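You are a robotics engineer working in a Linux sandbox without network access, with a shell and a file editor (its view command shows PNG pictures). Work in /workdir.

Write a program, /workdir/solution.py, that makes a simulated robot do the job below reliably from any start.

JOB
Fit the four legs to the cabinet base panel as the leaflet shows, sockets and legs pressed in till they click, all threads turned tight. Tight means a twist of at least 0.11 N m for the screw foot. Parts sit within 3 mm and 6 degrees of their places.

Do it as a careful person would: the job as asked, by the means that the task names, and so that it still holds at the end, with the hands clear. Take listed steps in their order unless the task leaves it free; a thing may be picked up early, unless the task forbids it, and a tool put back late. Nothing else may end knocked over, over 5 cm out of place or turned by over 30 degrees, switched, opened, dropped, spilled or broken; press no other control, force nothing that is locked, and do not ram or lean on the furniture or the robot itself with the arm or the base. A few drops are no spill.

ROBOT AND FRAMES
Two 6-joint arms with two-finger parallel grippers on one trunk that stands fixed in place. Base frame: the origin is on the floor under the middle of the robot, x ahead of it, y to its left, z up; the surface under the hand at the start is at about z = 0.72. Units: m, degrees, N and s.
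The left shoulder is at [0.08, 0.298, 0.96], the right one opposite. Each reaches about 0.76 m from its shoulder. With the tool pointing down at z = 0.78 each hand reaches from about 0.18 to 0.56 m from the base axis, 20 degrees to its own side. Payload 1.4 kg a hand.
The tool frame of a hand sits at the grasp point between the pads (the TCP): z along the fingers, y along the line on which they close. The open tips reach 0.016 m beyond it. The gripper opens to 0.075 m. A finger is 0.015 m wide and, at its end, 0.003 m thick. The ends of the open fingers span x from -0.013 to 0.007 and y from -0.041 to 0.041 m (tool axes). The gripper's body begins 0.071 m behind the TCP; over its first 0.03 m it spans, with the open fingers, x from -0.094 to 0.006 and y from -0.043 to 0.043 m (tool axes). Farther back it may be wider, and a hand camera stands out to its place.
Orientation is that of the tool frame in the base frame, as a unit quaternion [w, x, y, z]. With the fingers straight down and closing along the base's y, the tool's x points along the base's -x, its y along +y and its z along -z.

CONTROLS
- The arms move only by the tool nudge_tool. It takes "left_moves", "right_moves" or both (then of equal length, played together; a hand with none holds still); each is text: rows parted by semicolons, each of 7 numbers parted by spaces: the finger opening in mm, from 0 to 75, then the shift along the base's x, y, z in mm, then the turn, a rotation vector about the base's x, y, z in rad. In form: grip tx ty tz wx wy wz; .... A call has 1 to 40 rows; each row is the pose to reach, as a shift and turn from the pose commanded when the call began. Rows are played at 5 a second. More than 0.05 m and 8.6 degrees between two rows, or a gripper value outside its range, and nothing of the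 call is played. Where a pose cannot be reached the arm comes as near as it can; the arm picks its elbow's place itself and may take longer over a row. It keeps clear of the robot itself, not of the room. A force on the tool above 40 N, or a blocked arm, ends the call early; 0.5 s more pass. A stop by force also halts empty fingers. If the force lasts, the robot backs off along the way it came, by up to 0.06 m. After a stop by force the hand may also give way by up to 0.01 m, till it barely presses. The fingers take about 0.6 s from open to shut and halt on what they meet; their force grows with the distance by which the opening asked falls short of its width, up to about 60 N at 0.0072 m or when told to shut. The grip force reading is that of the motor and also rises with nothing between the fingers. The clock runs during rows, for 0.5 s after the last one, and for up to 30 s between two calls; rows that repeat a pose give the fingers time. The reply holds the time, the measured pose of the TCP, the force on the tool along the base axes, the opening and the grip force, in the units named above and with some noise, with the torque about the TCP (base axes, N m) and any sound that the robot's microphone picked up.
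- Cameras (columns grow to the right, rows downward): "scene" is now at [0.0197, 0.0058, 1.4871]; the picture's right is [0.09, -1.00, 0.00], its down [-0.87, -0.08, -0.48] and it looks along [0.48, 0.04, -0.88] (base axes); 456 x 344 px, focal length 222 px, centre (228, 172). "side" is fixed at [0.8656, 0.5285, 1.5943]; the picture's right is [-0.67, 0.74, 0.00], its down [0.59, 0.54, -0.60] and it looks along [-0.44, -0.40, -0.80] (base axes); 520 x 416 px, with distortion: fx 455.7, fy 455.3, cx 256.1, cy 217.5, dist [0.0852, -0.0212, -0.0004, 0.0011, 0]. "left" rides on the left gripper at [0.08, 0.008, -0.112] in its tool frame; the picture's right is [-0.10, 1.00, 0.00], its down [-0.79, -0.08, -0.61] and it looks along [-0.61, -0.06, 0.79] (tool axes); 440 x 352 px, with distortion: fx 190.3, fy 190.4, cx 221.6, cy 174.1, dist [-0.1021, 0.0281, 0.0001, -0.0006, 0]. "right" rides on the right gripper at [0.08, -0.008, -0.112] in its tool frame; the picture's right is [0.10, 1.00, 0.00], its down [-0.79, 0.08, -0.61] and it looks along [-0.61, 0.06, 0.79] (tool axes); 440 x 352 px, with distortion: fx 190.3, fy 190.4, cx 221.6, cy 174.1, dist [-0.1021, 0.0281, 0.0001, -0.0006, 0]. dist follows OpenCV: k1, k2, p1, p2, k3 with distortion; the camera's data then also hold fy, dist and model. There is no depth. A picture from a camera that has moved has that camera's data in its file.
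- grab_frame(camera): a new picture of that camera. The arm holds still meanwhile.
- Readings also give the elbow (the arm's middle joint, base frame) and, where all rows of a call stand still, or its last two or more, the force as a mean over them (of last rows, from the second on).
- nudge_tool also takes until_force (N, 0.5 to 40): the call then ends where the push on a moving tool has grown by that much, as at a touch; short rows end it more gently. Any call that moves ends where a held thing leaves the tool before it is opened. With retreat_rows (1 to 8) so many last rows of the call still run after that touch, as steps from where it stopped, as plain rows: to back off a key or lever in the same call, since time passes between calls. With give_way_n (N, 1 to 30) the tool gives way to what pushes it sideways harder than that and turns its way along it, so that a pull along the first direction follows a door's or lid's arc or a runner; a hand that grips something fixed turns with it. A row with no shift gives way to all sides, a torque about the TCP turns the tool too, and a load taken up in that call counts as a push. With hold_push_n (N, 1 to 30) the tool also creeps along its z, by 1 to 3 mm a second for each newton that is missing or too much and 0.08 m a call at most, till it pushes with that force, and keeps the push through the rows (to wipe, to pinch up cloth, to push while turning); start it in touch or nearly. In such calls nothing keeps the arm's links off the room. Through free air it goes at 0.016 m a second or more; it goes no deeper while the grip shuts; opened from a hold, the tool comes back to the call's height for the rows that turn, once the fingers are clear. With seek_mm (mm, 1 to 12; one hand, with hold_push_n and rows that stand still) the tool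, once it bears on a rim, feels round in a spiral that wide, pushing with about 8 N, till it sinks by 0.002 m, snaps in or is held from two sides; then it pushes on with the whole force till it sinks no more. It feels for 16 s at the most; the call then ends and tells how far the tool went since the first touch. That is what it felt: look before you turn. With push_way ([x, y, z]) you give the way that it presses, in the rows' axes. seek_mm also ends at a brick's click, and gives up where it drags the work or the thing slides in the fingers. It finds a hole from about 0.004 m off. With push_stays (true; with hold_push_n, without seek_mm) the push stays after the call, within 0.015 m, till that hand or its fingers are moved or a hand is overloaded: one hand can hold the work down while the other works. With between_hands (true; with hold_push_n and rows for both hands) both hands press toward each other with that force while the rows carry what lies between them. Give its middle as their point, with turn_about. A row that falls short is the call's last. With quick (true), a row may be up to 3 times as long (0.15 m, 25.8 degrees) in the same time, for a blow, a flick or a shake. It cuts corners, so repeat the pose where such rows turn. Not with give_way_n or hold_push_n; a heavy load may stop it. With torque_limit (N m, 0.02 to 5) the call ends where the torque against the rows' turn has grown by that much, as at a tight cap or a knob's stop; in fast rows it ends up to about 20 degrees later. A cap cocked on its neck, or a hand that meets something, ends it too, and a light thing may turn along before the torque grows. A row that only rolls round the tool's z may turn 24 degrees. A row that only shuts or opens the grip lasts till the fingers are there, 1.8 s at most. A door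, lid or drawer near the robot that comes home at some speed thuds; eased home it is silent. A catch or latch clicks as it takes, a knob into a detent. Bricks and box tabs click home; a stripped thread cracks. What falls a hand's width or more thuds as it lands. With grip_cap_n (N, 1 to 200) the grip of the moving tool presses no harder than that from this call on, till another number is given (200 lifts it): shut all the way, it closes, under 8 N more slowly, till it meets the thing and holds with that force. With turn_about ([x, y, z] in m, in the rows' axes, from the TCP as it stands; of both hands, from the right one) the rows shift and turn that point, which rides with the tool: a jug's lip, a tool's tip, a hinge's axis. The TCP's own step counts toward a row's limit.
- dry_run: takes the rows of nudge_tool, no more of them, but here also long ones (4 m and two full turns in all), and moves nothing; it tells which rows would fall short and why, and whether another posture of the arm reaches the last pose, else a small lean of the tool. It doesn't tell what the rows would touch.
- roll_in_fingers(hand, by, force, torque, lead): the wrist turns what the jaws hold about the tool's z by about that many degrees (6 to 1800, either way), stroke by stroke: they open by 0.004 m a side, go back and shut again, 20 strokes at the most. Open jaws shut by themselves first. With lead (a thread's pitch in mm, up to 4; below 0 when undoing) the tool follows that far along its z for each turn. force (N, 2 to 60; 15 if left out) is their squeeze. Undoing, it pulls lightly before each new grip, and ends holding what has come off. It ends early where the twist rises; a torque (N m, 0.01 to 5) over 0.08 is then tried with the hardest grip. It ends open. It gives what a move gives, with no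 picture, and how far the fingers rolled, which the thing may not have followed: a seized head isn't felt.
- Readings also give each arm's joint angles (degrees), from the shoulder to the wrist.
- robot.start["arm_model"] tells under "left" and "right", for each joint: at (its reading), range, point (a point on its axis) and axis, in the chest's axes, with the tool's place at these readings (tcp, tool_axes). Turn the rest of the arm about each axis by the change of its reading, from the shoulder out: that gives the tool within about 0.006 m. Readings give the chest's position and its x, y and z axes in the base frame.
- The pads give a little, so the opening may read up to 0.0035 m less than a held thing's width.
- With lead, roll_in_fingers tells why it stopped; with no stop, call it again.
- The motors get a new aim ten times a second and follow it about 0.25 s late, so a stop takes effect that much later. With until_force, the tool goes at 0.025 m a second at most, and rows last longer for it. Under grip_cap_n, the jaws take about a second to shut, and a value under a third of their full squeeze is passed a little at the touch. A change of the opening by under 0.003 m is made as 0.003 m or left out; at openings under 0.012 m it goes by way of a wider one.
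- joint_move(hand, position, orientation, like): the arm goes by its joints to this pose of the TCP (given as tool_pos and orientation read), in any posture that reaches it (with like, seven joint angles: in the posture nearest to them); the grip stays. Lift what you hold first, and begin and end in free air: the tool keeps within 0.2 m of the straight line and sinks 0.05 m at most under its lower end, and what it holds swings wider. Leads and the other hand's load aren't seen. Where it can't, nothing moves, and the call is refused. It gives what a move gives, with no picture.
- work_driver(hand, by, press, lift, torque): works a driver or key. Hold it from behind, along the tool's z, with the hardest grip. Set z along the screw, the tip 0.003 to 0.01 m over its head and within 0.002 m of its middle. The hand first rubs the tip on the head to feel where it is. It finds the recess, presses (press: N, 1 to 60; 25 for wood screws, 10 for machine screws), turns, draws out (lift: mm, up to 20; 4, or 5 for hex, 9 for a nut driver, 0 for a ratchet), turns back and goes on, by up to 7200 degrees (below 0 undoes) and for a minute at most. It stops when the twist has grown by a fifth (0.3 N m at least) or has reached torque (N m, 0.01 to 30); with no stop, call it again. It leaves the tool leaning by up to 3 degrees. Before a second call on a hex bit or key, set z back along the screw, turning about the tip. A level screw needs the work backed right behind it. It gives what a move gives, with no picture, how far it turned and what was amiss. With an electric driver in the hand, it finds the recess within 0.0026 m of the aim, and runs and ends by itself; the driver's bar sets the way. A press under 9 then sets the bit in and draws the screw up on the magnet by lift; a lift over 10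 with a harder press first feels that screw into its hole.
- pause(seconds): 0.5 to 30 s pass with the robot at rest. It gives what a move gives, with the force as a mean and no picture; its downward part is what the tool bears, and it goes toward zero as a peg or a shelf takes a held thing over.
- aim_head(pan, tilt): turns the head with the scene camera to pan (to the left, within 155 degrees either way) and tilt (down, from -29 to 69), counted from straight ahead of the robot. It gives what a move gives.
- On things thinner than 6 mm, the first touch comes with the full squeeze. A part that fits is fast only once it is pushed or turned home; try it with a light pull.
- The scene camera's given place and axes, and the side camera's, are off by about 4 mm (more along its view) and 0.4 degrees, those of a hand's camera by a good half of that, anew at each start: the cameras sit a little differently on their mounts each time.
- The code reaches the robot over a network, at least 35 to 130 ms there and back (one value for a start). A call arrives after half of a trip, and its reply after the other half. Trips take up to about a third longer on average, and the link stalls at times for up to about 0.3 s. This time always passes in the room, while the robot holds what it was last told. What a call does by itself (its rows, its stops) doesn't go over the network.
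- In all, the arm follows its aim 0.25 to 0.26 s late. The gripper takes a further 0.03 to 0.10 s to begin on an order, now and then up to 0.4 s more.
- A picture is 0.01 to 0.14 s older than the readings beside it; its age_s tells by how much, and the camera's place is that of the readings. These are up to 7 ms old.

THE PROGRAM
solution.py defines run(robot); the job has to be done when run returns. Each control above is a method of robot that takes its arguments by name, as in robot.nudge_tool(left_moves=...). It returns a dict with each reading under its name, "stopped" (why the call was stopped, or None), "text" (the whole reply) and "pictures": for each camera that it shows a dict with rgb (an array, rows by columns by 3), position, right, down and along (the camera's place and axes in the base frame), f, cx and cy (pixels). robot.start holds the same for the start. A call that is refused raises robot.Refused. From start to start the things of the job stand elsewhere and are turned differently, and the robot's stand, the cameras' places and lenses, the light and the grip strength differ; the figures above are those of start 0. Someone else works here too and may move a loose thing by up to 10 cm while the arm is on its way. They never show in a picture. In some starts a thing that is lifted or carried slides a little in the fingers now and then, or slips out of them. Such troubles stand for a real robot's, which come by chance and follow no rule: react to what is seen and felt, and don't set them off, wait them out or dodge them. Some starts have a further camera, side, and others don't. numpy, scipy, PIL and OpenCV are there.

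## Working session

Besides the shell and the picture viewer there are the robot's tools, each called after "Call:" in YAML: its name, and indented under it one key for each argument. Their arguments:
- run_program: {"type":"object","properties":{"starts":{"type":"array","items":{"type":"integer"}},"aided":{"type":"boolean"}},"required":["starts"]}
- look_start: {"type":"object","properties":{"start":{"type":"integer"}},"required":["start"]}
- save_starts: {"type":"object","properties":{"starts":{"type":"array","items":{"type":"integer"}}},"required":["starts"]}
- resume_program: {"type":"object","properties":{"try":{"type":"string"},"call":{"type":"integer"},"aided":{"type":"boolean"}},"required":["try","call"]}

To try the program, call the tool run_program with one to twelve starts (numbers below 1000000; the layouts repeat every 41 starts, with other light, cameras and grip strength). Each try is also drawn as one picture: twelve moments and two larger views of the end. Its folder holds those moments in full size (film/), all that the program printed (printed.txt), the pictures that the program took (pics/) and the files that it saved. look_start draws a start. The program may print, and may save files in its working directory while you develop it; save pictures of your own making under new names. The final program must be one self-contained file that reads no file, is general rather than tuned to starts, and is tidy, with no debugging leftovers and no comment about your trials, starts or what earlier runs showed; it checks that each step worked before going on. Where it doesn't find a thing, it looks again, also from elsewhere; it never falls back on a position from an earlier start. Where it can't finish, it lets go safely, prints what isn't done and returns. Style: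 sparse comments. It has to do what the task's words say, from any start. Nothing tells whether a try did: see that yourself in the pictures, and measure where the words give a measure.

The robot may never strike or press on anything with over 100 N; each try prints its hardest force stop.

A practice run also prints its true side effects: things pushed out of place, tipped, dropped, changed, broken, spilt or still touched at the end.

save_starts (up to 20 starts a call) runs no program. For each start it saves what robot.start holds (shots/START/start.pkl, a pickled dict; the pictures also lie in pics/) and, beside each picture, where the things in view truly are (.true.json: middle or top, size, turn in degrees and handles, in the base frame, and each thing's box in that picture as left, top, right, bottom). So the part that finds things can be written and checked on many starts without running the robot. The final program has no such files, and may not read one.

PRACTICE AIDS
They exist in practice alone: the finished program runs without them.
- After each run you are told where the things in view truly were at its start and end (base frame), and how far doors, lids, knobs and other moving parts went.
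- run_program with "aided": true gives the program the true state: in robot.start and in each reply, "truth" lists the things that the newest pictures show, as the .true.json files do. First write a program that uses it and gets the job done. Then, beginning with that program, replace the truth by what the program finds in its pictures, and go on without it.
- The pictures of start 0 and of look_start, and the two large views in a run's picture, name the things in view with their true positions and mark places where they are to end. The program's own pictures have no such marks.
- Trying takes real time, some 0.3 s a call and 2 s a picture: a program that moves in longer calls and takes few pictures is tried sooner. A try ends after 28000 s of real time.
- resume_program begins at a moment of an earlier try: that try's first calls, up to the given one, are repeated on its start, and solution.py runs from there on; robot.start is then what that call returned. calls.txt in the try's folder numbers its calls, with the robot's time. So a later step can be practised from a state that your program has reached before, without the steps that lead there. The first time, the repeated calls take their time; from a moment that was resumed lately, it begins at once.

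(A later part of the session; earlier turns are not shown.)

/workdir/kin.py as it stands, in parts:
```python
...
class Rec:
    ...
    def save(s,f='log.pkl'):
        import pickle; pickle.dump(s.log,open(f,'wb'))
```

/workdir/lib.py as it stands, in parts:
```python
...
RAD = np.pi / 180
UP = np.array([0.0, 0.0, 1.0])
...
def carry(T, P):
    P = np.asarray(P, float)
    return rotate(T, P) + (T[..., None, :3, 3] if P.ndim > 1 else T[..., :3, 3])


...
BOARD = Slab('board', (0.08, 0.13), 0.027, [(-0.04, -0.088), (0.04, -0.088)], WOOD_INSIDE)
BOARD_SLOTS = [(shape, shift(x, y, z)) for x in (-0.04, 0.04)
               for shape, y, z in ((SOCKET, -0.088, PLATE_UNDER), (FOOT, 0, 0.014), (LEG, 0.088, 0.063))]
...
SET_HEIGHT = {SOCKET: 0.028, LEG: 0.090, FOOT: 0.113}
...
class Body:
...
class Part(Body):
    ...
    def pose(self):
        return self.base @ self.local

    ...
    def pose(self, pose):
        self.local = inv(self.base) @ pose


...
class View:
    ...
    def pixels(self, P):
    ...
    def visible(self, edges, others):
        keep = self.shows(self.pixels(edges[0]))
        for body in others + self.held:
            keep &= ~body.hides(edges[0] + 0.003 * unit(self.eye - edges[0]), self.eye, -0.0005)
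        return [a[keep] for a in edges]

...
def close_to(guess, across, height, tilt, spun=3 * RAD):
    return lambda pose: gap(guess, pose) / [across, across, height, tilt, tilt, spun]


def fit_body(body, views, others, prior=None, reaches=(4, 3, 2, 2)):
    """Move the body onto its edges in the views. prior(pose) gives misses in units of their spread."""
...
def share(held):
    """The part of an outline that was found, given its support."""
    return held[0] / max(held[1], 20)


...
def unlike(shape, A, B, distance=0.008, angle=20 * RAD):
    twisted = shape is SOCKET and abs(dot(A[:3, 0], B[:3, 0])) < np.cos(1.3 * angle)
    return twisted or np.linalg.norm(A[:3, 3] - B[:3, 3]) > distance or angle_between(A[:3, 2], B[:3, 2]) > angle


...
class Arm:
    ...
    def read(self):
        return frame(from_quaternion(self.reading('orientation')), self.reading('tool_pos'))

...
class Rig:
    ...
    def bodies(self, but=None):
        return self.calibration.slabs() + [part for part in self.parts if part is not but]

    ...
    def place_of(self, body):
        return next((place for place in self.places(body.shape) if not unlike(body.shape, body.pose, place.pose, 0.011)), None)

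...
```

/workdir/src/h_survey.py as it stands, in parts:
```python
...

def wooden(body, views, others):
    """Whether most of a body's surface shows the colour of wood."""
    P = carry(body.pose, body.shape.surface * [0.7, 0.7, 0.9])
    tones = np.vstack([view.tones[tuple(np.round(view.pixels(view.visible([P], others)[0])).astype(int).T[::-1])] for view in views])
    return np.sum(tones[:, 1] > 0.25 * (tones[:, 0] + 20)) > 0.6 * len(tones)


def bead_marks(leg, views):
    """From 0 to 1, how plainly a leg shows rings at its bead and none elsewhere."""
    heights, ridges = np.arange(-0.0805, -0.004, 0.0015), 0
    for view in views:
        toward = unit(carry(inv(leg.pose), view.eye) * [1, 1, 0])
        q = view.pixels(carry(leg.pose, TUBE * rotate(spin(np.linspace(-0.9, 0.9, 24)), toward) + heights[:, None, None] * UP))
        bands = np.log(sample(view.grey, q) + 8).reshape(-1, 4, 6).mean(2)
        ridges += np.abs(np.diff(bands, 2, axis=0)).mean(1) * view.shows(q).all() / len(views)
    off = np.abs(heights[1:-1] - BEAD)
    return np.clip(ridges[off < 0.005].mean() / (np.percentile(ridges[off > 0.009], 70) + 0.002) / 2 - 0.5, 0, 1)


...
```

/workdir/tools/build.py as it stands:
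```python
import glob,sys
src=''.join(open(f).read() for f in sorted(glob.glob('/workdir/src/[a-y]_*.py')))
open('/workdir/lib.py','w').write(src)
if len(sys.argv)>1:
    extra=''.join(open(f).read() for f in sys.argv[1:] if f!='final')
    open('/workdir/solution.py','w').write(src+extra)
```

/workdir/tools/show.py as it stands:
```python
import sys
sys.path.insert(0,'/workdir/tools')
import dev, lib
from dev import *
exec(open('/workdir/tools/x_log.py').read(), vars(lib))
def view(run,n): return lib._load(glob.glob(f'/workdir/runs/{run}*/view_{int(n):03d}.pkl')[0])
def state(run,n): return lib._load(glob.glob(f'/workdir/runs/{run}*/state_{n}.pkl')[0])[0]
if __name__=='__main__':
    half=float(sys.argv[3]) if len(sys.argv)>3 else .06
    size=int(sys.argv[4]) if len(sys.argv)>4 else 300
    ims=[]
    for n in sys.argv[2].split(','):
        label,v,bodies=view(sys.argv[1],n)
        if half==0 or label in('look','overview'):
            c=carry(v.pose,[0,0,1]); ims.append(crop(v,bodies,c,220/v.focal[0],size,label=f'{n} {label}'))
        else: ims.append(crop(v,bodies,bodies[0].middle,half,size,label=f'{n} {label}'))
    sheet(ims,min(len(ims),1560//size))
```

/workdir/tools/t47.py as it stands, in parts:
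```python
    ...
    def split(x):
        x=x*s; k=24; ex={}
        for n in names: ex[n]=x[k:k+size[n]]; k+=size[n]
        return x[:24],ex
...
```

View /workdir/v/a.png

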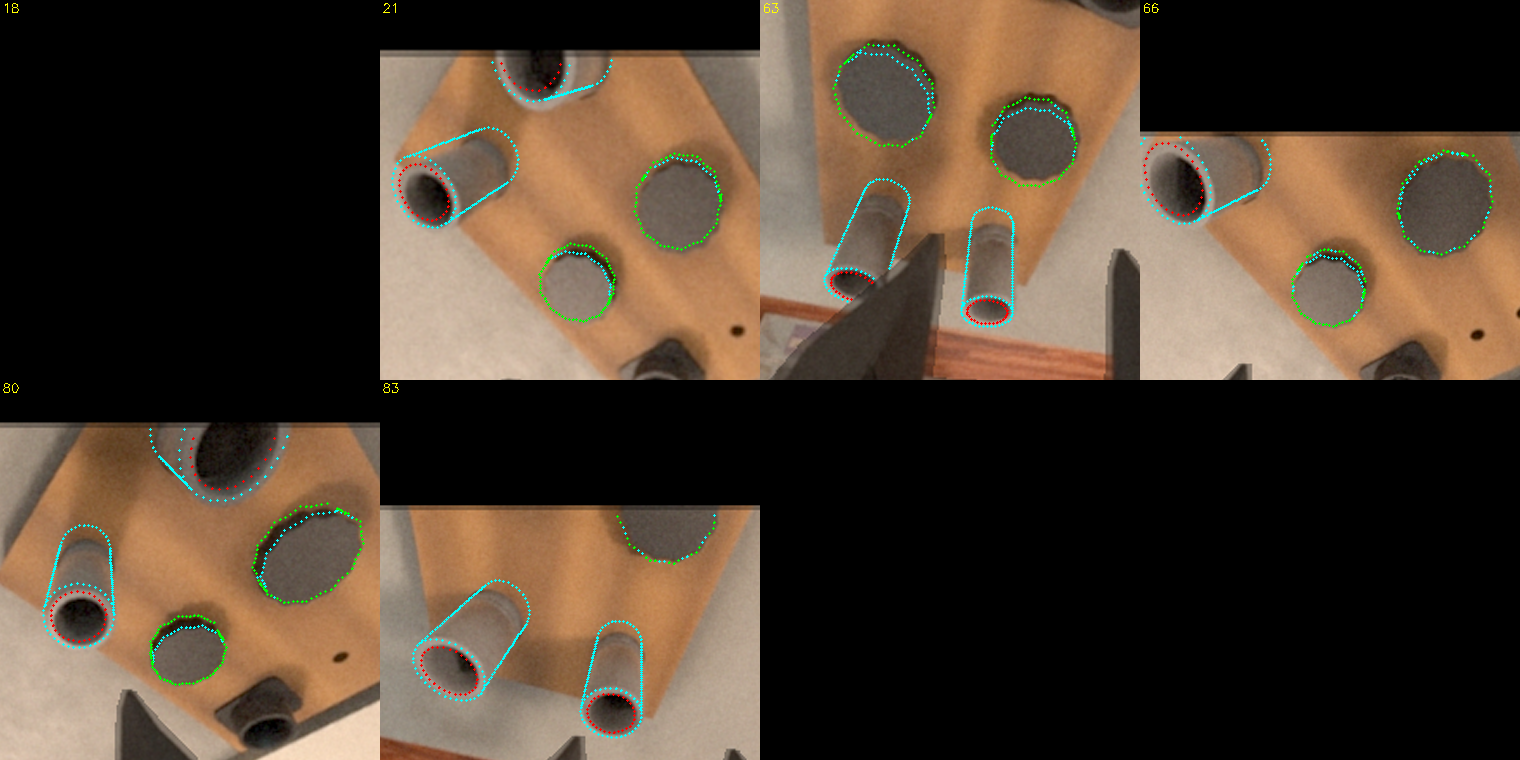

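```bash
cd /workdir; sed -n 1,135p src/c_view.py; cat src/f_scan.py
```

```text
# ---------------------------------------------------------------- pictures

def camera_pose(picture):
    U, _, V = np.linalg.svd(np.array([picture['right'], picture['down'], picture['along']], float).T)
    return frame(U @ V, picture['position'])


def sample(image, q):
    flat = q.reshape(-1, q.shape[-2], 2).astype(np.float32)
    out = cv2.remap(image, flat[..., 0], flat[..., 1], cv2.INTER_CUBIC, borderMode=cv2.BORDER_REPLICATE)
    return out.reshape(q.shape[:-1] + image.shape[2:])


class View:
    """A picture with its camera's pose and the part of it that the gripper leaves free."""

    def __init__(self, picture):
        self.rgb = np.asarray(picture['rgb'], np.float32)[..., :3]
        self.grey = self.rgb.mean(2)
        self.tones = np.dstack([self.grey, self.rgb[..., 0] - self.rgb[..., 2]])
        self.focal = np.array([picture['f'], picture.get('fy', picture['f'])], float)
        self.centre = np.array([picture['cx'], picture['cy']], float)
        self.dist = np.array(picture.get('dist', np.zeros(5)), float)
        self.pose = camera_pose(picture)
        self.free = np.zeros(self.grey.shape, np.uint8)
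        self.free[3:-3, 3:-3] = 1
        self.held = []

    @property
    def eye(self):
        return self.pose[:3, 3]

    def pixels(self, P):
        c = (P - self.eye) @ self.pose[:3, :3]
        x, y = np.moveaxis(np.clip(c[..., :2] / np.maximum(c[..., 2:], 1e-3), -5, 5), -1, 0)
        k1, k2, p1, p2, k3 = self.dist
        r2 = x * x + y * y
        f = 1 + r2 * (k1 + r2 * (k2 + r2 * k3))
        return np.stack([x * f + 2 * p1 * x * y + p2 * (r2 + 2 * x * x),
                         y * f + 2 * p2 * x * y + p1 * (r2 + 2 * y * y)], -1) * self.focal + self.centre

    def shows(self, q):
        u, v = np.moveaxis(np.clip(np.round(q), 0, np.array(self.free.shape[::-1]) - 1).astype(int), -1, 0)
        return self.free[v, u] > 0

    def on_level(self, q, z):
        """Where the rays of these pixels meet a level plane."""
        K = np.array([[self.focal[0], 0, self.centre[0]], [0, self.focal[1], self.centre[1]], [0, 0, 1]])
        flat = cv2.undistortPoints(np.asarray(q, float).reshape(-1, 1, 2), K, self.dist)[:, 0]
        ray = rotate(self.pose, np.c_[flat, np.ones(len(flat))])
        return self.eye + ray * (z - self.eye[2]) / np.minimum(ray[:, 2:], -1e-3)

    def cover(self, hulls):
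        """Mask of the convex hulls of groups of points."""
        mask = np.zeros_like(self.free)
        for P in hulls:
            cv2.fillConvexPoly(mask, cv2.convexHull(np.round(self.pixels(P) * 8).astype(np.int32)), 1, shift=3)
        return mask

    def cover_body(self, body):
        return self.cover([carry(body.pose, s.corners()) for s in body.shape.solids])

    def block_gripper(self, tool, opening):
        hulls = [np.array([[x, y, z] for x in (0.004, -0.094) for y in (-0.052, 0.052) for z in (-0.056, -0.1)])]
        for side in (-1, 1):
            slices = finger_slices(opening, side)
            hulls += [np.vstack(pair) for pair in zip(slices, slices[1:])]
        mask = self.cover([carry(tool, P) for P in hulls])
        mask[np.flatnonzero(mask.any(1)).max() - 40:] = 1
        self.free[cv2.dilate(mask, np.ones((5, 5), np.uint8)) > 0] = 0

    def from_above(self, middle):
        """The view redrawn around a point as if its camera looked straight down, a millimetre to the pixel."""
        steps = np.arange(-140, 140) / 1000
        q = self.pixels(middle + np.stack(np.meshgrid(steps, -steps, 0), -1)[:, :, 0])
        x, y, z = 1000 * (self.eye - middle)
        view = View(dict(rgb=sample(self.rgb, q), f=z, cx=140 + x, cy=140 - y,
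                         position=self.eye, right=[1, 0, 0], down=[0, -1, 0], along=-UP))
        view.free, view.held = self.shows(q), self.held
        view.maps = edge_maps(view)[:, ::2, ::2]
        return view

    def normals(self, P, tangent, outward):
        q = self.pixels(P)
        n = unit(self.pixels(P + 1e-4 * tangent) - q)[..., ::-1] * [1, -1]
        return q, n * np.where(dot(self.pixels(P + 1e-4 * outward) - q, n) < 0, -1, 1)[..., None]

    def visible(self, edges, others):
        keep = self.shows(self.pixels(edges[0]))
        for body in others + self.held:
            keep &= ~body.hides(edges[0] + 0.003 * unit(self.eye - edges[0]), self.eye, -0.0005)
        return [a[keep] for a in edges]

    def match(self, edges, reach):
        """Look across each model edge for the one in the picture."""
        P, tangent, outward, style, weight = edges
        if not len(P):
            return Match(self, P, P[:, :2], P[:, :2], weight, weight)
        q, n = self.normals(P, tangent, outward)
        step = 0.25 if reach < 5 else 0.75
        span = round(0.75 / step)
        offsets = np.arange(-round(reach / step) - span, round(reach / step) + span + 1) * step
        line = q[:, None] + n[:, None] * offsets[:, None]
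        along = (n[:, ::-1] * [1, -1])[:, None]
        profile = sum(sample(self.tones, line + k * along) for k in (-1, 0, 1)) / 3
        rise, offsets = profile[:, 2 * span:] - profile[:, :-2 * span], offsets[span:-span]
        rise = np.where(style.any(1)[:, None], dot(rise, style[:, None]), 2 * np.linalg.norm(rise, axis=-1))
        rise = rise / (2 + 0.02 * profile[:, span:-span, 0].min(1, keepdims=True))
        inner = rise[:, 1:-1]
        peak = (inner >= rise[:, :-2]) & (inner >= rise[:, 2:]) & self.shows(line[:, span + 1:-span - 1])
        merit = peak * np.sqrt(np.maximum(inner, 0)) * (1 - 0.5 * (offsets[1:-1] / reach) ** 2)
        rows, best = np.arange(len(P)), merit.argmax(1) + 1
        a, b, c = (rise[rows, best + k] for k in (-1, 0, 1))
        found = offsets[best] + step * np.clip(0.5 * (a - c) / np.minimum(a - 2 * b + c, -1e-6), -1, 1)
        strength = (merit.max(1) > 0) * np.clip(b / 2 - 0.3, 0, 1)
        return Match(self, P, n, q + n * found[:, None], weight, strength)


class Match:
    def __init__(self, view, P, normal, target, weight, strength):
        self.view, self.P, self.normal, self.target = view, P, normal, target
        self.weight, self.strength = weight, strength

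    def misses(self, P):
        return dot(self.view.pixels(P) - self.target, self.normal)

    def linear(self, P, pivot, scale):
        """Misses in pixels, their slopes for a nudge of the points about the pivot, and robust weights."""
        miss = self.misses(P)
        slope = np.stack([self.misses(P + 1e-5 * e) - miss for e in np.eye(3)], 1) / 1e-5
        weight = self.weight * self.strength / (1 + (miss / scale) ** 2) ** 2
        return miss, np.c_[slope, np.cross(P - pivot, slope)], weight



# ---------------------------------------------------------------- telling things from the table

def disc(radius):
    return cv2.getStructuringElement(cv2.MORPH_ELLIPSE, (2 * max(1, round(radius)) + 1,) * 2)


def blur(image, size):
    return cv2.GaussianBlur(image.astype(np.float32), (0, 0), size)


def background(tones, surface, spread, scale):
    """The tones of a plain surface as they would be with nothing on it."""
    usual = np.median(tones[surface], 0) if surface.any() else np.zeros(2)
    plain = surface & (np.abs(tones - usual) < [0.4, 0.15]).all(-1)
    for size in (0.06 * scale, 0.035 * scale):
        smooth = usual + blur((tones - usual) * plain[..., None], size) / (blur(plain, size)[..., None] + 1e-6)
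        plain &= np.linalg.norm(tones - smooth, axis=-1) < 1.5 * spread
    return smooth


class Scan:
    """A picture read against the bare table and the slabs."""

    def __init__(self, view, rig):
        self.view, self.rig, self.table, self.slabs = view, rig, rig.calibration.table, rig.calibration.slabs()
        pixels = np.stack(np.indices(view.grey.shape)[::-1], -1)
        P = self.ground = view.on_level(pixels, self.table).reshape(*view.grey.shape, 3)
        self.scale = view.focal[0] / (1.15 * (view.eye[2] - self.table))
        self.tones = blur(np.dstack([np.log(view.grey + 8), view.tones[..., 1] / (view.grey + 8)]), 0.002 * self.scale)
        self.from_slabs = np.min([slab.distance(P) for slab in self.slabs], 0)
        self.region = (view.free > 0) & (np.abs(P[..., :2] - [0.48, 0]) < [0.28, 0.95]).all(-1)
        self.region &= (angle_between(view.eye - P, UP) < 55 * RAD) & ~ROBOT_BED.hides(P, view.eye, -0.01)
        self.region &= (P[..., 0] < rig.leaflet[0] + 0.02) | (np.abs(P[..., 1] - rig.leaflet[1]) > 0.25)
        self.bare = ~np.any([self.around(view.cover_body(slab), 0.003) for slab in self.slabs], 0)

    def around(self, mask, distance):
        return cv2.dilate(mask.astype(np.uint8), disc(distance * self.scale)) > 0

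    def free_area(self):
        """Lines (normal, offset) that bound the plain table top on the left and the right."""
        near = self.region & self.bare & (self.from_slabs < 0.12)
        miss = self.tones - np.median(self.tones[near], 0)
        plain = self.region & ((np.abs(miss + [0.1, 0]) < [0.65, 0.13]).all(-1) | ~self.bare)
        labels = cv2.connectedComponents(cv2.morphologyEx(plain.astype(np.uint8), cv2.MORPH_OPEN, disc(0.012 * self.scale)))[1]
        main = np.bincount(labels[near & (labels > 0)]).argmax()
        hull = cv2.convexHull(self.ground[labels == main][:, :2].astype(np.float32))
        corners = cv2.approxPolyDP(hull, 0.006, True)[:, 0].astype(float)
        normals = unit(np.roll(corners, -1, 0) - corners)[:, ::-1] * [1, -1]
        normals *= np.sign(dot(normals, corners - corners.mean(0)))[:, None]
        return np.c_[normals, dot(normals, corners)][np.abs(normals[:, 1]) > 0.5]

    def spots(self):
        """Strength and place of what may be a part: first the dark things, then those of any tone."""
        view = self.view
        region = self.region & (inside(self.rig.area, self.ground) > 0.008)
        region &= ~self.around(sum((view.cover_body(part) for part in self.rig.parts + view.held), 0 * view.free), 0.005)
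        holes = [carry(slab.pose, slot[:3, 3] * [1, 1, 0] + HOLE[shape] * ring(16))
                 for slab in self.slabs[1:] for shape, slot in BOARD_SLOTS]
        region &= view.cover(holes) == 0
        miss = self.tones - background(self.tones, region & self.bare, 0.06, self.scale)
        dark = region * np.clip(-miss[..., 0] - 1.5 * np.abs(miss[..., 1]), 0, 1)
        shade = np.where(miss[..., 0] < 0, 0.7 * np.exp(-self.from_slabs / 0.02), 0)
        odd = (region & self.bare) * (np.linalg.norm(miss, axis=-1) - shade - 0.04)
        for slab, spread in zip(self.slabs, (0.08, 0.25, 0.25)):
            top = region & ~self.around(view.cover([carry(slab.pose, slab.shape.corners[4:])]) == 0, 0.003)
            miss = self.tones - background(self.tones, top, spread, self.scale)
            odd[top] = 0.7 * (np.linalg.norm(miss, axis=-1) - spread)[top]
        return (self.peaks(blur(dark, 0.011 * self.scale) / 0.35),
                self.peaks(blur(np.clip(odd, 0, 0.3), 0.016 * self.scale) / 0.05))

    def peaks(self, score):
        found = []
        for row, column in np.argwhere((score >= cv2.dilate(score, disc(0.025 * self.scale))) & (score > 1)):
            place = self.view.on_level([column, row], self.table + 0.022)[0]
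            for slab in self.slabs:
                above = self.view.on_level([column, row], slab.pose[2, 3] + 0.018)[0]
                if (np.abs(carry(inv(slab.pose), above)[:2]) < slab.shape.half).all():
                    place = above
            found.append((score[row, column], place))
        return sorted((spot for spot in found if self.rig.margin(spot[1]) > 0), key=lambda spot: -spot[0])


def inside(area, P):
    return (area[:, 2] - P[..., :2] @ area[:, :2].T).min(-1)
```

```bash
cd /workdir/tools; cat > t89.py <<'E'
from show import *
import re
def tones_at(v,P,others):
    vis=v.visible([P],others)[0]
    return v.tones[tuple(np.round(v.pixels(vis)).astype(int).T[::-1])]
def ratio(t): return t[:,1]/(t[:,0]+20)
rows=[]
for d in sorted(glob.glob('/workdir/runs/0[23][0-9]_*')):
    run=d.split('/')[-1]
    if run[:3] not in('023','027','028','029','030','034'): continue
    L=open(d+'/dev.txt').read()
    m=re.search(r'(\d+) \d+s PLAN',L)
    rig=state(run,m.group(1))
    calls=sorted(int(p.split('_')[-1][:-4]) for p in glob.glob(d+'/view_*.pkl'))
    ends=[int(x) for x in re.findall(r'(\d+) \d+s places [12]',L)[:2]]
    for slab,e in zip((1,2),ends):
        ns=[c for c in calls if c<=e][-2:]; V=[view(run,n) for n in ns]
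        out=[]
        fing=[];wood=[];panel=[]
        for lab,v,b in V:
            P=np.vstack([np.linspace([.002,s*.043,-.015],[.002,s*.052,-.045],30) for s in(-1,1)])
            P=np.vstack([np.linspace([-.012,s*.0376,-.005],[-.035,s*.0376,-.045],30) for s in(-1,1)]+[P])
            q=np.clip(np.round(v.pixels(carry(v.tool,P))).astype(int),0,[439,351]); fing.append(v.tones[q[:,1],q[:,0]])
            for k,acc in ((slab,wood),(0,panel)):
                g=np.stack(np.meshgrid(np.linspace(-.9,.9,12),np.linspace(-.9,.9,12),0),-1).reshape(-1,3)*[*b[k].shape.half,0]
                acc.append(tones_at(v,carry(b[k].pose,g+.001*UP),[p for p in rig.parts]))
        f,w,p=[np.median(ratio(np.vstack(x))) for x in(fing,wood,panel)]
        w20=np.percentile(ratio(np.vstack(wood)),20)
        parts=[]
        for part in rig.parts:
            if part.slab==slab and rig.place_of(part):
                t=np.vstack([tones_at(v,carry(part.pose,part.shape.surface*[.7,.7,.9]),rig.bodies(part)) for _,v,_ in V])
                if len(t)>10: parts.append(np.percentile(ratio(t),40))
        if parts: rows.append((f,w,w20,p,max(parts),min(parts),int(run.split('start')[1]),slab))
R=np.array(rows); np.save('/tmp/colours.npy',R)
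np.set_printoptions(precision=2,suppress=True,linewidth=150)
print(len(R)); print('finger wood wood20 panel maxpart minpart'); print(np.nanpercentile(R[:,:6],[0,5,25,50,75,95,100],axis=0))
for name,ref in (('none',0*R[:,0]),('finger',R[:,0]),('1.3finger',1.3*R[:,0]),('wood',R[:,1]),('.7wood',.7*R[:,1]),('panel',R[:,3])):
    print(name,'part',np.nanpercentile(R[:,4]-ref,[50,90,97,100]),'wood20',np.nanpercentile(R[:,2]-ref,[0,3,10,50]))
print(R[np.argsort(-R[:,4])[:8]]); print(R[np.argsort(R[:,2])[:8]])
E
python3 t89.py 2>&1 | grep -v Warn
```

```text
104
finger wood wood20 panel maxpart minpart
[[-0.15  0.45  0.33 -0.05 -0.08 -0.19]
 [-0.08  0.47  0.43  0.01 -0.02 -0.08]
 [-0.01  0.56  0.52  0.06  0.03 -0.02]
 [ 0.06  0.6   0.57  0.09  0.06  0.01]
 [ 0.12  0.65  0.61  0.13  0.11  0.06]
 [ 0.17  0.7   0.66  0.19  0.17  0.12]
 [ 0.21  0.84  0.8   0.33  0.34  0.22]]
none part [0.06 0.15 0.19 0.34] wood20 [0.33 0.43 0.48 0.57]
finger part [0.   0.11 0.13 0.17] wood20 [0.17 0.34 0.41 0.5 ]
1.3finger part [-0.03  0.11  0.15  0.17] wood20 [0.13 0.32 0.37 0.48]
wood part [-0.54 -0.46 -0.43 -0.29] wood20 [-0.12 -0.06 -0.05 -0.04]
.7wood part [-0.36 -0.29 -0.27 -0.1 ] wood20 [0.02 0.08 0.12 0.14]
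panel part [-0.04  0.01  0.1   0.17] wood20 [0.33 0.4  0.42 0.46]
[[  0.17   0.63   0.6    0.17   0.34   0.11 264.     1.  ]
 [  0.21   0.84   0.8    0.33   0.29   0.22 264.     2.  ]
 [  0.1    0.77   0.73   0.13   0.24   0.14 162.     2.  ]
 [  0.12   0.8    0.78   0.25   0.19   0.08 125.     2.  ]
 [  0.13   0.63   0.6    0.18   0.17   0.1  215.     1.  ]
 [  0.18   0.65   0.62   0.2    0.17   0.13 165.     1.  ]
 [  0.16   0.63   0.6    0.18   0.16   0.11 189.     1.  ]
 [  0.17   0.61   0.55   0.15   0.16   0.13 238.     1.  ]]
[[  0.15   0.45   0.33   0.     0.14   0.09 240.     1.  ]
 [  0.08   0.47   0.37   0.01   0.03   0.01 231.     1.  ]
 [  0.06   0.47   0.4    0.01   0.03  -0.02 164.     1.  ]
 [  0.08   0.48   0.43   0.03   0.06   0.01 179.     1.  ]
 [  0.04   0.47   0.43   0.02   0.    -0.04 228.     1.  ]
 [  0.01   0.47   0.43  -0.    -0.03  -0.07 239.     1.  ]
 [  0.     0.46   0.43  -0.01  -0.04  -0.08 212.     1.  ]
 [ -0.12   0.49   0.45  -0.05  -0.08  -0.15 259.     2.  ]]
```

```bash
cd /workdir; python3 - <<'E'
p='src/h_survey.py'; s=open(p).read()
a=s.index('def wooden('); b=s.index('def bead_marks')
s=s[:a]+'''def warmth(P, views, others):
    """How much redder than blue the views are at those of the points that show."""
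    tones = np.vstack([view.tones[tuple(np.round(view.pixels(view.visible([P], others)[0])).astype(int).T[::-1])] for view in views])
    return tones[:, 1] / (tones[:, 0] + 20)


def wooden(body, views, others):
    """Whether most of a body's surface shows about the colour that the boards have in these views."""
    boards = np.vstack([carry(other.pose, 0.85 * BOARD.rims[0]) for other in others if other.shape is BOARD])
    wood = np.median(np.r_[warmth(boards, views, others), np.full(10, 0.65)])
    own = warmth(carry(body.pose, body.shape.surface * [0.7, 0.7, 0.9]), views, others)
    return np.sum(own > 0.6 * wood) > 0.6 * len(own)


'''+s[b:]
open(p,'w').write(s)
E
python3 tools/build.py; cd tools; cat > t90.py <<'E'
# replay the first check_places of each board, compare with the parts known at the first plan
from show import *
import re
out=[]
for d in sorted(glob.glob('/workdir/runs/0[23][0-9]_*')):
    run=d.split('/')[-1]
    if run[:3] not in('023','027','028','029','030','034'): continue
    L=open(d+'/dev.txt').read()
    m=re.search(r'(\d+) \d+s PLAN',L)
    rig=state(run,m.group(1)); known=list(rig.parts)
    calls=sorted(int(p.split('_')[-1][:-4]) for p in glob.glob(d+'/view_*.pkl'))
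    ends=re.findall(r'(\d+) \d+s places [12] ([a-z]*) ',L)[:2]
    for slab,(e,was) in zip((1,2),ends):
        ns=[c for c in calls if c<=int(e)][-2:]; V=[view(run,n) for n in ns]
        slabs=V[-1][2][:3]; V=[v for _,v,_ in V]; found=[]
        for shape,local in sorted(BOARD_SLOTS,key=lambda p:-p[1][2,3]):
            part=Body(shape,slabs[slab].pose@local); others=slabs+found
            held=fit_body(part,V,others,close_to(part.pose,.0015,.0005,.1*RAD))
            real=any(p.shape is shape and not unlike(shape,p.pose,part.pose,.011) for p in known)
            boards=np.vstack([carry(o.pose,.85*BOARD.rims[0]) for o in slabs[1:]])
            wood=np.median(np.r_[warmth(boards,V,others),np.full(10,.65)])
            own=warmth(carry(part.pose,shape.surface*[.7,.7,.9]),V,others)
            rel=np.percentile(own,40)/wood if len(own) else np.nan
            ok=share(held)>.33 and not wooden(part,V,others)
            if ok: found.append(part)
            out.append((real,share(held),rel,list(SET_HEIGHT).index(shape)))
            if ok!=real: print(run,slab,shape.name,local[:2,3],'real',real,'share %.2f rel %.2f wood %.2f'%(share(held),rel,wood),'was',was)
o=np.array(out)
for k,name in enumerate('socket leg foot'.split()):
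  for real in (1,0):
    x=o[(o[:,0]==real)&(o[:,3]==k)]
    print(name,real,len(x),'share',np.percentile(x[:,1],[0,5,50,95,100]).round(2),'rel',np.nanpercentile(x[:,2],[0,5,50,95,100]).round(2))
E
python3 t90.py 2>&1 | grep -v Warn
```

```text
socket 1 73 share [0.72 0.76 0.82 0.87 0.87] rel [-0.17 -0.04  0.07  0.24  0.3 ]
socket 0 135 share [0.07 0.08 0.13 0.21 0.26] rel [0.78 0.9  1.03 1.09 1.19]
leg 1 178 share [0.58 0.76 0.91 0.97 0.99] rel [-0.36 -0.12  0.05  0.22  0.36]
leg 0 30 share [0.14 0.16 0.27 0.41 0.56] rel [0.84 0.95 1.02 1.11 1.13]
foot 1 178 share [0.74 0.84 0.91 0.95 0.96] rel [-0.24 -0.08  0.07  0.24  0.36]
foot 0 30 share [0.07 0.08 0.13 0.18 0.19] rel [0.9  0.91 1.03 1.08 1.09]
```

Call:
save_starts:
  starts: [410,411,412,413,414,415,416,417,418,419,420,421,422,423,424,425,426,427,428,429]

```text
shots/410: start.pkl, pics/000_scene.true.json, pics/000_right.true.json, pics/000_left.true.json, pics/000_side.true.json
shots/411: start.pkl, pics/000_scene.true.json, pics/000_right.true.json, pics/000_left.true.json, pics/000_side.true.json
shots/412: start.pkl, pics/000_scene.true.json, pics/000_right.true.json, pics/000_left.true.json, pics/000_side.true.json
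shots/413: start.pkl, pics/000_scene.true.json, pics/000_right.true.json, pics/000_left.true.json, pics/000_side.true.json
shots/414: start.pkl, pics/000_scene.true.json, pics/000_right.true.json, pics/000_left.true.json, pics/000_side.true.json
shots/415: start.pkl, pics/000_scene.true.json, pics/000_right.true.json, pics/000_left.true.json, pics/000_side.true.json
shots/416: start.pkl, pics/000_scene.true.json, pics/000_right.true.json, pics/000_left.true.json, pics/000_side.true.json
shots/417: start.pkl, pics/000_scene.true.json, pics/000_right.true.json, pics/000_left.true.json, pics/000_side.true.json
shots/418: start.pkl, pics/000_scene.true.json, pics/000_right.true.json, pics/000_left.true.json, pics/000_side.true.json
shots/419: start.pkl, pics/000_scene.true.json, pics/000_right.true.json, pics/000_left.true.json, pics/000_side.true.json
shots/420: start.pkl, pics/000_scene.true.json, pics/000_right.true.json, pics/000_left.true.json, pics/000_side.true.json
shots/421: start.pkl, pics/000_scene.true.json, pics/000_right.true.json, pics/000_left.true.json, pics/000_side.true.json
shots/422: start.pkl, pics/000_scene.true.json, pics/000_right.true.json, pics/000_left.true.json, pics/000_side.true.json
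shots/423: start.pkl, pics/000_scene.true.json, pics/000_right.true.json, pics/000_left.true.json, pics/000_side.true.json
shots/424: start.pkl, pics/000_scene.true.json, pics/000_right.true.json, pics/000_left.true.json, pics/000_side.true.json
shots/425: start.pkl, pics/000_scene.true.json, pics/000_right.true.json, pics/000_left.true.json, pics/000_side.true.json
shots/426: start.pkl, pics/000_scene.true.json, pics/000_right.true.json, pics/000_left.true.json, pics/000_side.true.json
shots/427: start.pkl, pics/000_scene.true.json, pics/000_right.true.json, pics/000_left.true.json, pics/000_side.true.json
shots/428: start.pkl, pics/000_scene.true.json, pics/000_right.true.json, pics/000_left.true.json, pics/000_side.true.json
shots/429: start.pkl, pics/000_scene.true.json, pics/000_right.true.json, pics/000_left.true.json, pics/000_side.true.json
```

Call:
save_starts:
  starts: [430,431,432,433,434,435,436,437,438,439,440,441,442,443,444,445,446,447,448,449]

```text
shots/430: start.pkl, pics/000_scene.true.json, pics/000_right.true.json, pics/000_left.true.json, pics/000_side.true.json
shots/431: start.pkl, pics/000_scene.true.json, pics/000_right.true.json, pics/000_left.true.json, pics/000_side.true.json
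shots/432: start.pkl, pics/000_scene.true.json, pics/000_right.true.json, pics/000_left.true.json, pics/000_side.true.json
shots/433: start.pkl, pics/000_scene.true.json, pics/000_right.true.json, pics/000_left.true.json, pics/000_side.true.json
shots/434: start.pkl, pics/000_scene.true.json, pics/000_right.true.json, pics/000_left.true.json, pics/000_side.true.json
shots/435: start.pkl, pics/000_scene.true.json, pics/000_right.true.json, pics/000_left.true.json, pics/000_side.true.json
shots/436: start.pkl, pics/000_scene.true.json, pics/000_right.true.json, pics/000_left.true.json, pics/000_side.true.json
shots/437: start.pkl, pics/000_scene.true.json, pics/000_right.true.json, pics/000_left.true.json, pics/000_side.true.json
shots/438: start.pkl, pics/000_scene.true.json, pics/000_right.true.json, pics/000_left.true.json, pics/000_side.true.json
shots/439: start.pkl, pics/000_scene.true.json, pics/000_right.true.json, pics/000_left.true.json, pics/000_side.true.json
shots/440: start.pkl, pics/000_scene.true.json, pics/000_right.true.json, pics/000_left.true.json, pics/000_side.true.json
shots/441: start.pkl, pics/000_scene.true.json, pics/000_right.true.json, pics/000_left.true.json, pics/000_side.true.json
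shots/442: start.pkl, pics/000_scene.true.json, pics/000_right.true.json, pics/000_left.true.json, pics/000_side.true.json
shots/443: start.pkl, pics/000_scene.true.json, pics/000_right.true.json, pics/000_left.true.json, pics/000_side.true.json
shots/444: start.pkl, pics/000_scene.true.json, pics/000_right.true.json, pics/000_left.true.json, pics/000_side.true.json
shots/445: start.pkl, pics/000_scene.true.json, pics/000_right.true.json, pics/000_left.true.json, pics/000_side.true.json
shots/446: start.pkl, pics/000_scene.true.json, pics/000_right.true.json, pics/000_left.true.json, pics/000_side.true.json
shots/447: start.pkl, pics/000_scene.true.json, pics/000_right.true.json, pics/000_left.true.json, pics/000_side.true.json
shots/448: start.pkl, pics/000_scene.true.json, pics/000_right.true.json, pics/000_left.true.json, pics/000_side.true.json
shots/449: start.pkl, pics/000_scene.true.json, pics/000_right.true.json, pics/000_left.true.json, pics/000_side.true.json
```

Call:
save_starts:
  starts: [451,452,453,454,455,456,457,458,459,460,461,462,463,464,465,466,467,468,469,470]

```text
shots/451: start.pkl, pics/000_scene.true.json, pics/000_right.true.json, pics/000_left.true.json, pics/000_side.true.json
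shots/452: start.pkl, pics/000_scene.true.json, pics/000_right.true.json, pics/000_left.true.json, pics/000_side.true.json
shots/453: start.pkl, pics/000_scene.true.json, pics/000_right.true.json, pics/000_left.true.json, pics/000_side.true.json
shots/454: start.pkl, pics/000_scene.true.json, pics/000_right.true.json, pics/000_left.true.json, pics/000_side.true.json
shots/455: start.pkl, pics/000_scene.true.json, pics/000_right.true.json, pics/000_left.true.json, pics/000_side.true.json
shots/456: start.pkl, pics/000_scene.true.json, pics/000_right.true.json, pics/000_left.true.json, pics/000_side.true.json
shots/457: start.pkl, pics/000_scene.true.json, pics/000_right.true.json, pics/000_left.true.json, pics/000_side.true.json
shots/458: start.pkl, pics/000_scene.true.json, pics/000_right.true.json, pics/000_left.true.json, pics/000_side.true.json
shots/459: start.pkl, pics/000_scene.true.json, pics/000_right.true.json, pics/000_left.true.json, pics/000_side.true.json
shots/460: start.pkl, pics/000_scene.true.json, pics/000_right.true.json, pics/000_left.true.json, pics/000_side.true.json
shots/461: start.pkl, pics/000_scene.true.json, pics/000_right.true.json, pics/000_left.true.json, pics/000_side.true.json
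shots/462: start.pkl, pics/000_scene.true.json, pics/000_right.true.json, pics/000_left.true.json, pics/000_side.true.json
shots/463: start.pkl, pics/000_scene.true.json, pics/000_right.true.json, pics/000_left.true.json, pics/000_side.true.json
shots/464: start.pkl, pics/000_scene.true.json, pics/000_right.true.json, pics/000_left.true.json, pics/000_side.true.json
shots/465: start.pkl, pics/000_scene.true.json, pics/000_right.true.json, pics/000_left.true.json, pics/000_side.true.json
shots/466: start.pkl, pics/000_scene.true.json, pics/000_right.true.json, pics/000_left.true.json, pics/000_side.true.json
shots/467: start.pkl, pics/000_scene.true.json, pics/000_right.true.json, pics/000_left.true.json, pics/000_side.true.json
shots/468: start.pkl, pics/000_scene.true.json, pics/000_right.true.json, pics/000_left.true.json, pics/000_side.true.json
shots/469: start.pkl, pics/000_scene.true.json, pics/000_right.true.json, pics/000_left.true.json, pics/000_side.true.json
shots/470: start.pkl, pics/000_scene.true.json, pics/000_right.true.json, pics/000_left.true.json, pics/000_side.true.json
```

Call:
save_starts:
  starts: [471,472,473,474,475,476,477,478,479,480,481,482,483,484,485,486,487,488,489,490]

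```text
shots/471: start.pkl, pics/000_scene.true.json, pics/000_right.true.json, pics/000_left.true.json, pics/000_side.true.json
shots/472: start.pkl, pics/000_scene.true.json, pics/000_right.true.json, pics/000_left.true.json, pics/000_side.true.json
shots/473: start.pkl, pics/000_scene.true.json, pics/000_right.true.json, pics/000_left.true.json, pics/000_side.true.json
shots/474: start.pkl, pics/000_scene.true.json, pics/000_right.true.json, pics/000_left.true.json, pics/000_side.true.json
shots/475: start.pkl, pics/000_scene.true.json, pics/000_right.true.json, pics/000_left.true.json, pics/000_side.true.json
shots/476: start.pkl, pics/000_scene.true.json, pics/000_right.true.json, pics/000_left.true.json, pics/000_side.true.json
shots/477: start.pkl, pics/000_scene.true.json, pics/000_right.true.json, pics/000_left.true.json, pics/000_side.true.json
shots/478: start.pkl, pics/000_scene.true.json, pics/000_right.true.json, pics/000_left.true.json, pics/000_side.true.json
shots/479: start.pkl, pics/000_scene.true.json, pics/000_right.true.json, pics/000_left.true.json, pics/000_side.true.json
shots/480: start.pkl, pics/000_scene.true.json, pics/000_right.true.json, pics/000_left.true.json, pics/000_side.true.json
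shots/481: start.pkl, pics/000_scene.true.json, pics/000_right.true.json, pics/000_left.true.json, pics/000_side.true.json
shots/482: start.pkl, pics/000_scene.true.json, pics/000_right.true.json, pics/000_left.true.json, pics/000_side.true.json
shots/483: start.pkl, pics/000_scene.true.json, pics/000_right.true.json, pics/000_left.true.json, pics/000_side.true.json
shots/484: start.pkl, pics/000_scene.true.json, pics/000_right.true.json, pics/000_left.true.json, pics/000_side.true.json
shots/485: start.pkl, pics/000_scene.true.json, pics/000_right.true.json, pics/000_left.true.json, pics/000_side.true.json
shots/486: start.pkl, pics/000_scene.true.json, pics/000_right.true.json, pics/000_left.true.json, pics/000_side.true.json
shots/487: start.pkl, pics/000_scene.true.json, pics/000_right.true.json, pics/000_left.true.json, pics/000_side.true.json
shots/488: start.pkl, pics/000_scene.true.json, pics/000_right.true.json, pics/000_left.true.json, pics/000_side.true.json
shots/489: start.pkl, pics/000_scene.true.json, pics/000_right.true.json, pics/000_left.true.json, pics/000_side.true.json
shots/490: start.pkl, pics/000_scene.true.json, pics/000_right.true.json, pics/000_left.true.json, pics/000_side.true.json
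```

Call:
save_starts:
  starts: [492,493,494,495,496,497,498,499,500,501,502,503,504,505,506,507,508,509,510,511]

```text
shots/492: start.pkl, pics/000_scene.true.json, pics/000_right.true.json, pics/000_left.true.json, pics/000_side.true.json
shots/493: start.pkl, pics/000_scene.true.json, pics/000_right.true.json, pics/000_left.true.json, pics/000_side.true.json
shots/494: start.pkl, pics/000_scene.true.json, pics/000_right.true.json, pics/000_left.true.json, pics/000_side.true.json
shots/495: start.pkl, pics/000_scene.true.json, pics/000_right.true.json, pics/000_left.true.json, pics/000_side.true.json
shots/496: start.pkl, pics/000_scene.true.json, pics/000_right.true.json, pics/000_left.true.json, pics/000_side.true.json
shots/497: start.pkl, pics/000_scene.true.json, pics/000_right.true.json, pics/000_left.true.json, pics/000_side.true.json
shots/498: start.pkl, pics/000_scene.true.json, pics/000_right.true.json, pics/000_left.true.json, pics/000_side.true.json
shots/499: start.pkl, pics/000_scene.true.json, pics/000_right.true.json, pics/000_left.true.json, pics/000_side.true.json
shots/500: start.pkl, pics/000_scene.true.json, pics/000_right.true.json, pics/000_left.true.json, pics/000_side.true.json
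shots/501: start.pkl, pics/000_scene.true.json, pics/000_right.true.json, pics/000_left.true.json, pics/000_side.true.json
shots/502: start.pkl, pics/000_scene.true.json, pics/000_right.true.json, pics/000_left.true.json, pics/000_side.true.json
shots/503: start.pkl, pics/000_scene.true.json, pics/000_right.true.json, pics/000_left.true.json, pics/000_side.true.json
shots/504: start.pkl, pics/000_scene.true.json, pics/000_right.true.json, pics/000_left.true.json, pics/000_side.true.json
shots/505: start.pkl, pics/000_scene.true.json, pics/000_right.true.json, pics/000_left.true.json, pics/000_side.true.json
shots/506: start.pkl, pics/000_scene.true.json, pics/000_right.true.json, pics/000_left.true.json, pics/000_side.true.json
shots/507: start.pkl, pics/000_scene.true.json, pics/000_right.true.json, pics/000_left.true.json, pics/000_side.true.json
shots/508: start.pkl, pics/000_scene.true.json, pics/000_right.true.json, pics/000_left.true.json, pics/000_side.true.json
shots/509: start.pkl, pics/000_scene.true.json, pics/000_right.true.json, pics/000_left.true.json, pics/000_side.true.json
shots/510: start.pkl, pics/000_scene.true.json, pics/000_right.true.json, pics/000_left.true.json, pics/000_side.true.json
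shots/511: start.pkl, pics/000_scene.true.json, pics/000_right.true.json, pics/000_left.true.json, pics/000_side.true.json
```

Call:
save_starts:
  starts: [512,513,514,515,516,517,518,519,520,521,522,523,524,525,526,527,528,529,530,531]

```text
shots/512: start.pkl, pics/000_scene.true.json, pics/000_right.true.json, pics/000_left.true.json, pics/000_side.true.json
shots/513: start.pkl, pics/000_scene.true.json, pics/000_right.true.json, pics/000_left.true.json, pics/000_side.true.json
shots/514: start.pkl, pics/000_scene.true.json, pics/000_right.true.json, pics/000_left.true.json, pics/000_side.true.json
shots/515: start.pkl, pics/000_scene.true.json, pics/000_right.true.json, pics/000_left.true.json, pics/000_side.true.json
shots/516: start.pkl, pics/000_scene.true.json, pics/000_right.true.json, pics/000_left.true.json, pics/000_side.true.json
shots/517: start.pkl, pics/000_scene.true.json, pics/000_right.true.json, pics/000_left.true.json, pics/000_side.true.json
shots/518: start.pkl, pics/000_scene.true.json, pics/000_right.true.json, pics/000_left.true.json, pics/000_side.true.json
shots/519: start.pkl, pics/000_scene.true.json, pics/000_right.true.json, pics/000_left.true.json, pics/000_side.true.json
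shots/520: start.pkl, pics/000_scene.true.json, pics/000_right.true.json, pics/000_left.true.json, pics/000_side.true.json
shots/521: start.pkl, pics/000_scene.true.json, pics/000_right.true.json, pics/000_left.true.json, pics/000_side.true.json
shots/522: start.pkl, pics/000_scene.true.json, pics/000_right.true.json, pics/000_left.true.json, pics/000_side.true.json
shots/523: start.pkl, pics/000_scene.true.json, pics/000_right.true.json, pics/000_left.true.json, pics/000_side.true.json
shots/524: start.pkl, pics/000_scene.true.json, pics/000_right.true.json, pics/000_left.true.json, pics/000_side.true.json
shots/525: start.pkl, pics/000_scene.true.json, pics/000_right.true.json, pics/000_left.true.json, pics/000_side.true.json
shots/526: start.pkl, pics/000_scene.true.json, pics/000_right.true.json, pics/000_left.true.json, pics/000_side.true.json
shots/527: start.pkl, pics/000_scene.true.json, pics/000_right.true.json, pics/000_left.true.json, pics/000_side.true.json
shots/528: start.pkl, pics/000_scene.true.json, pics/000_right.true.json, pics/000_left.true.json, pics/000_side.true.json
shots/529: start.pkl, pics/000_scene.true.json, pics/000_right.true.json, pics/000_left.true.json, pics/000_side.true.json
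shots/530: start.pkl, pics/000_scene.true.json, pics/000_right.true.json, pics/000_left.true.json, pics/000_side.true.json
shots/531: start.pkl, pics/000_scene.true.json, pics/000_right.true.json, pics/000_left.true.json, pics/000_side.true.json
```

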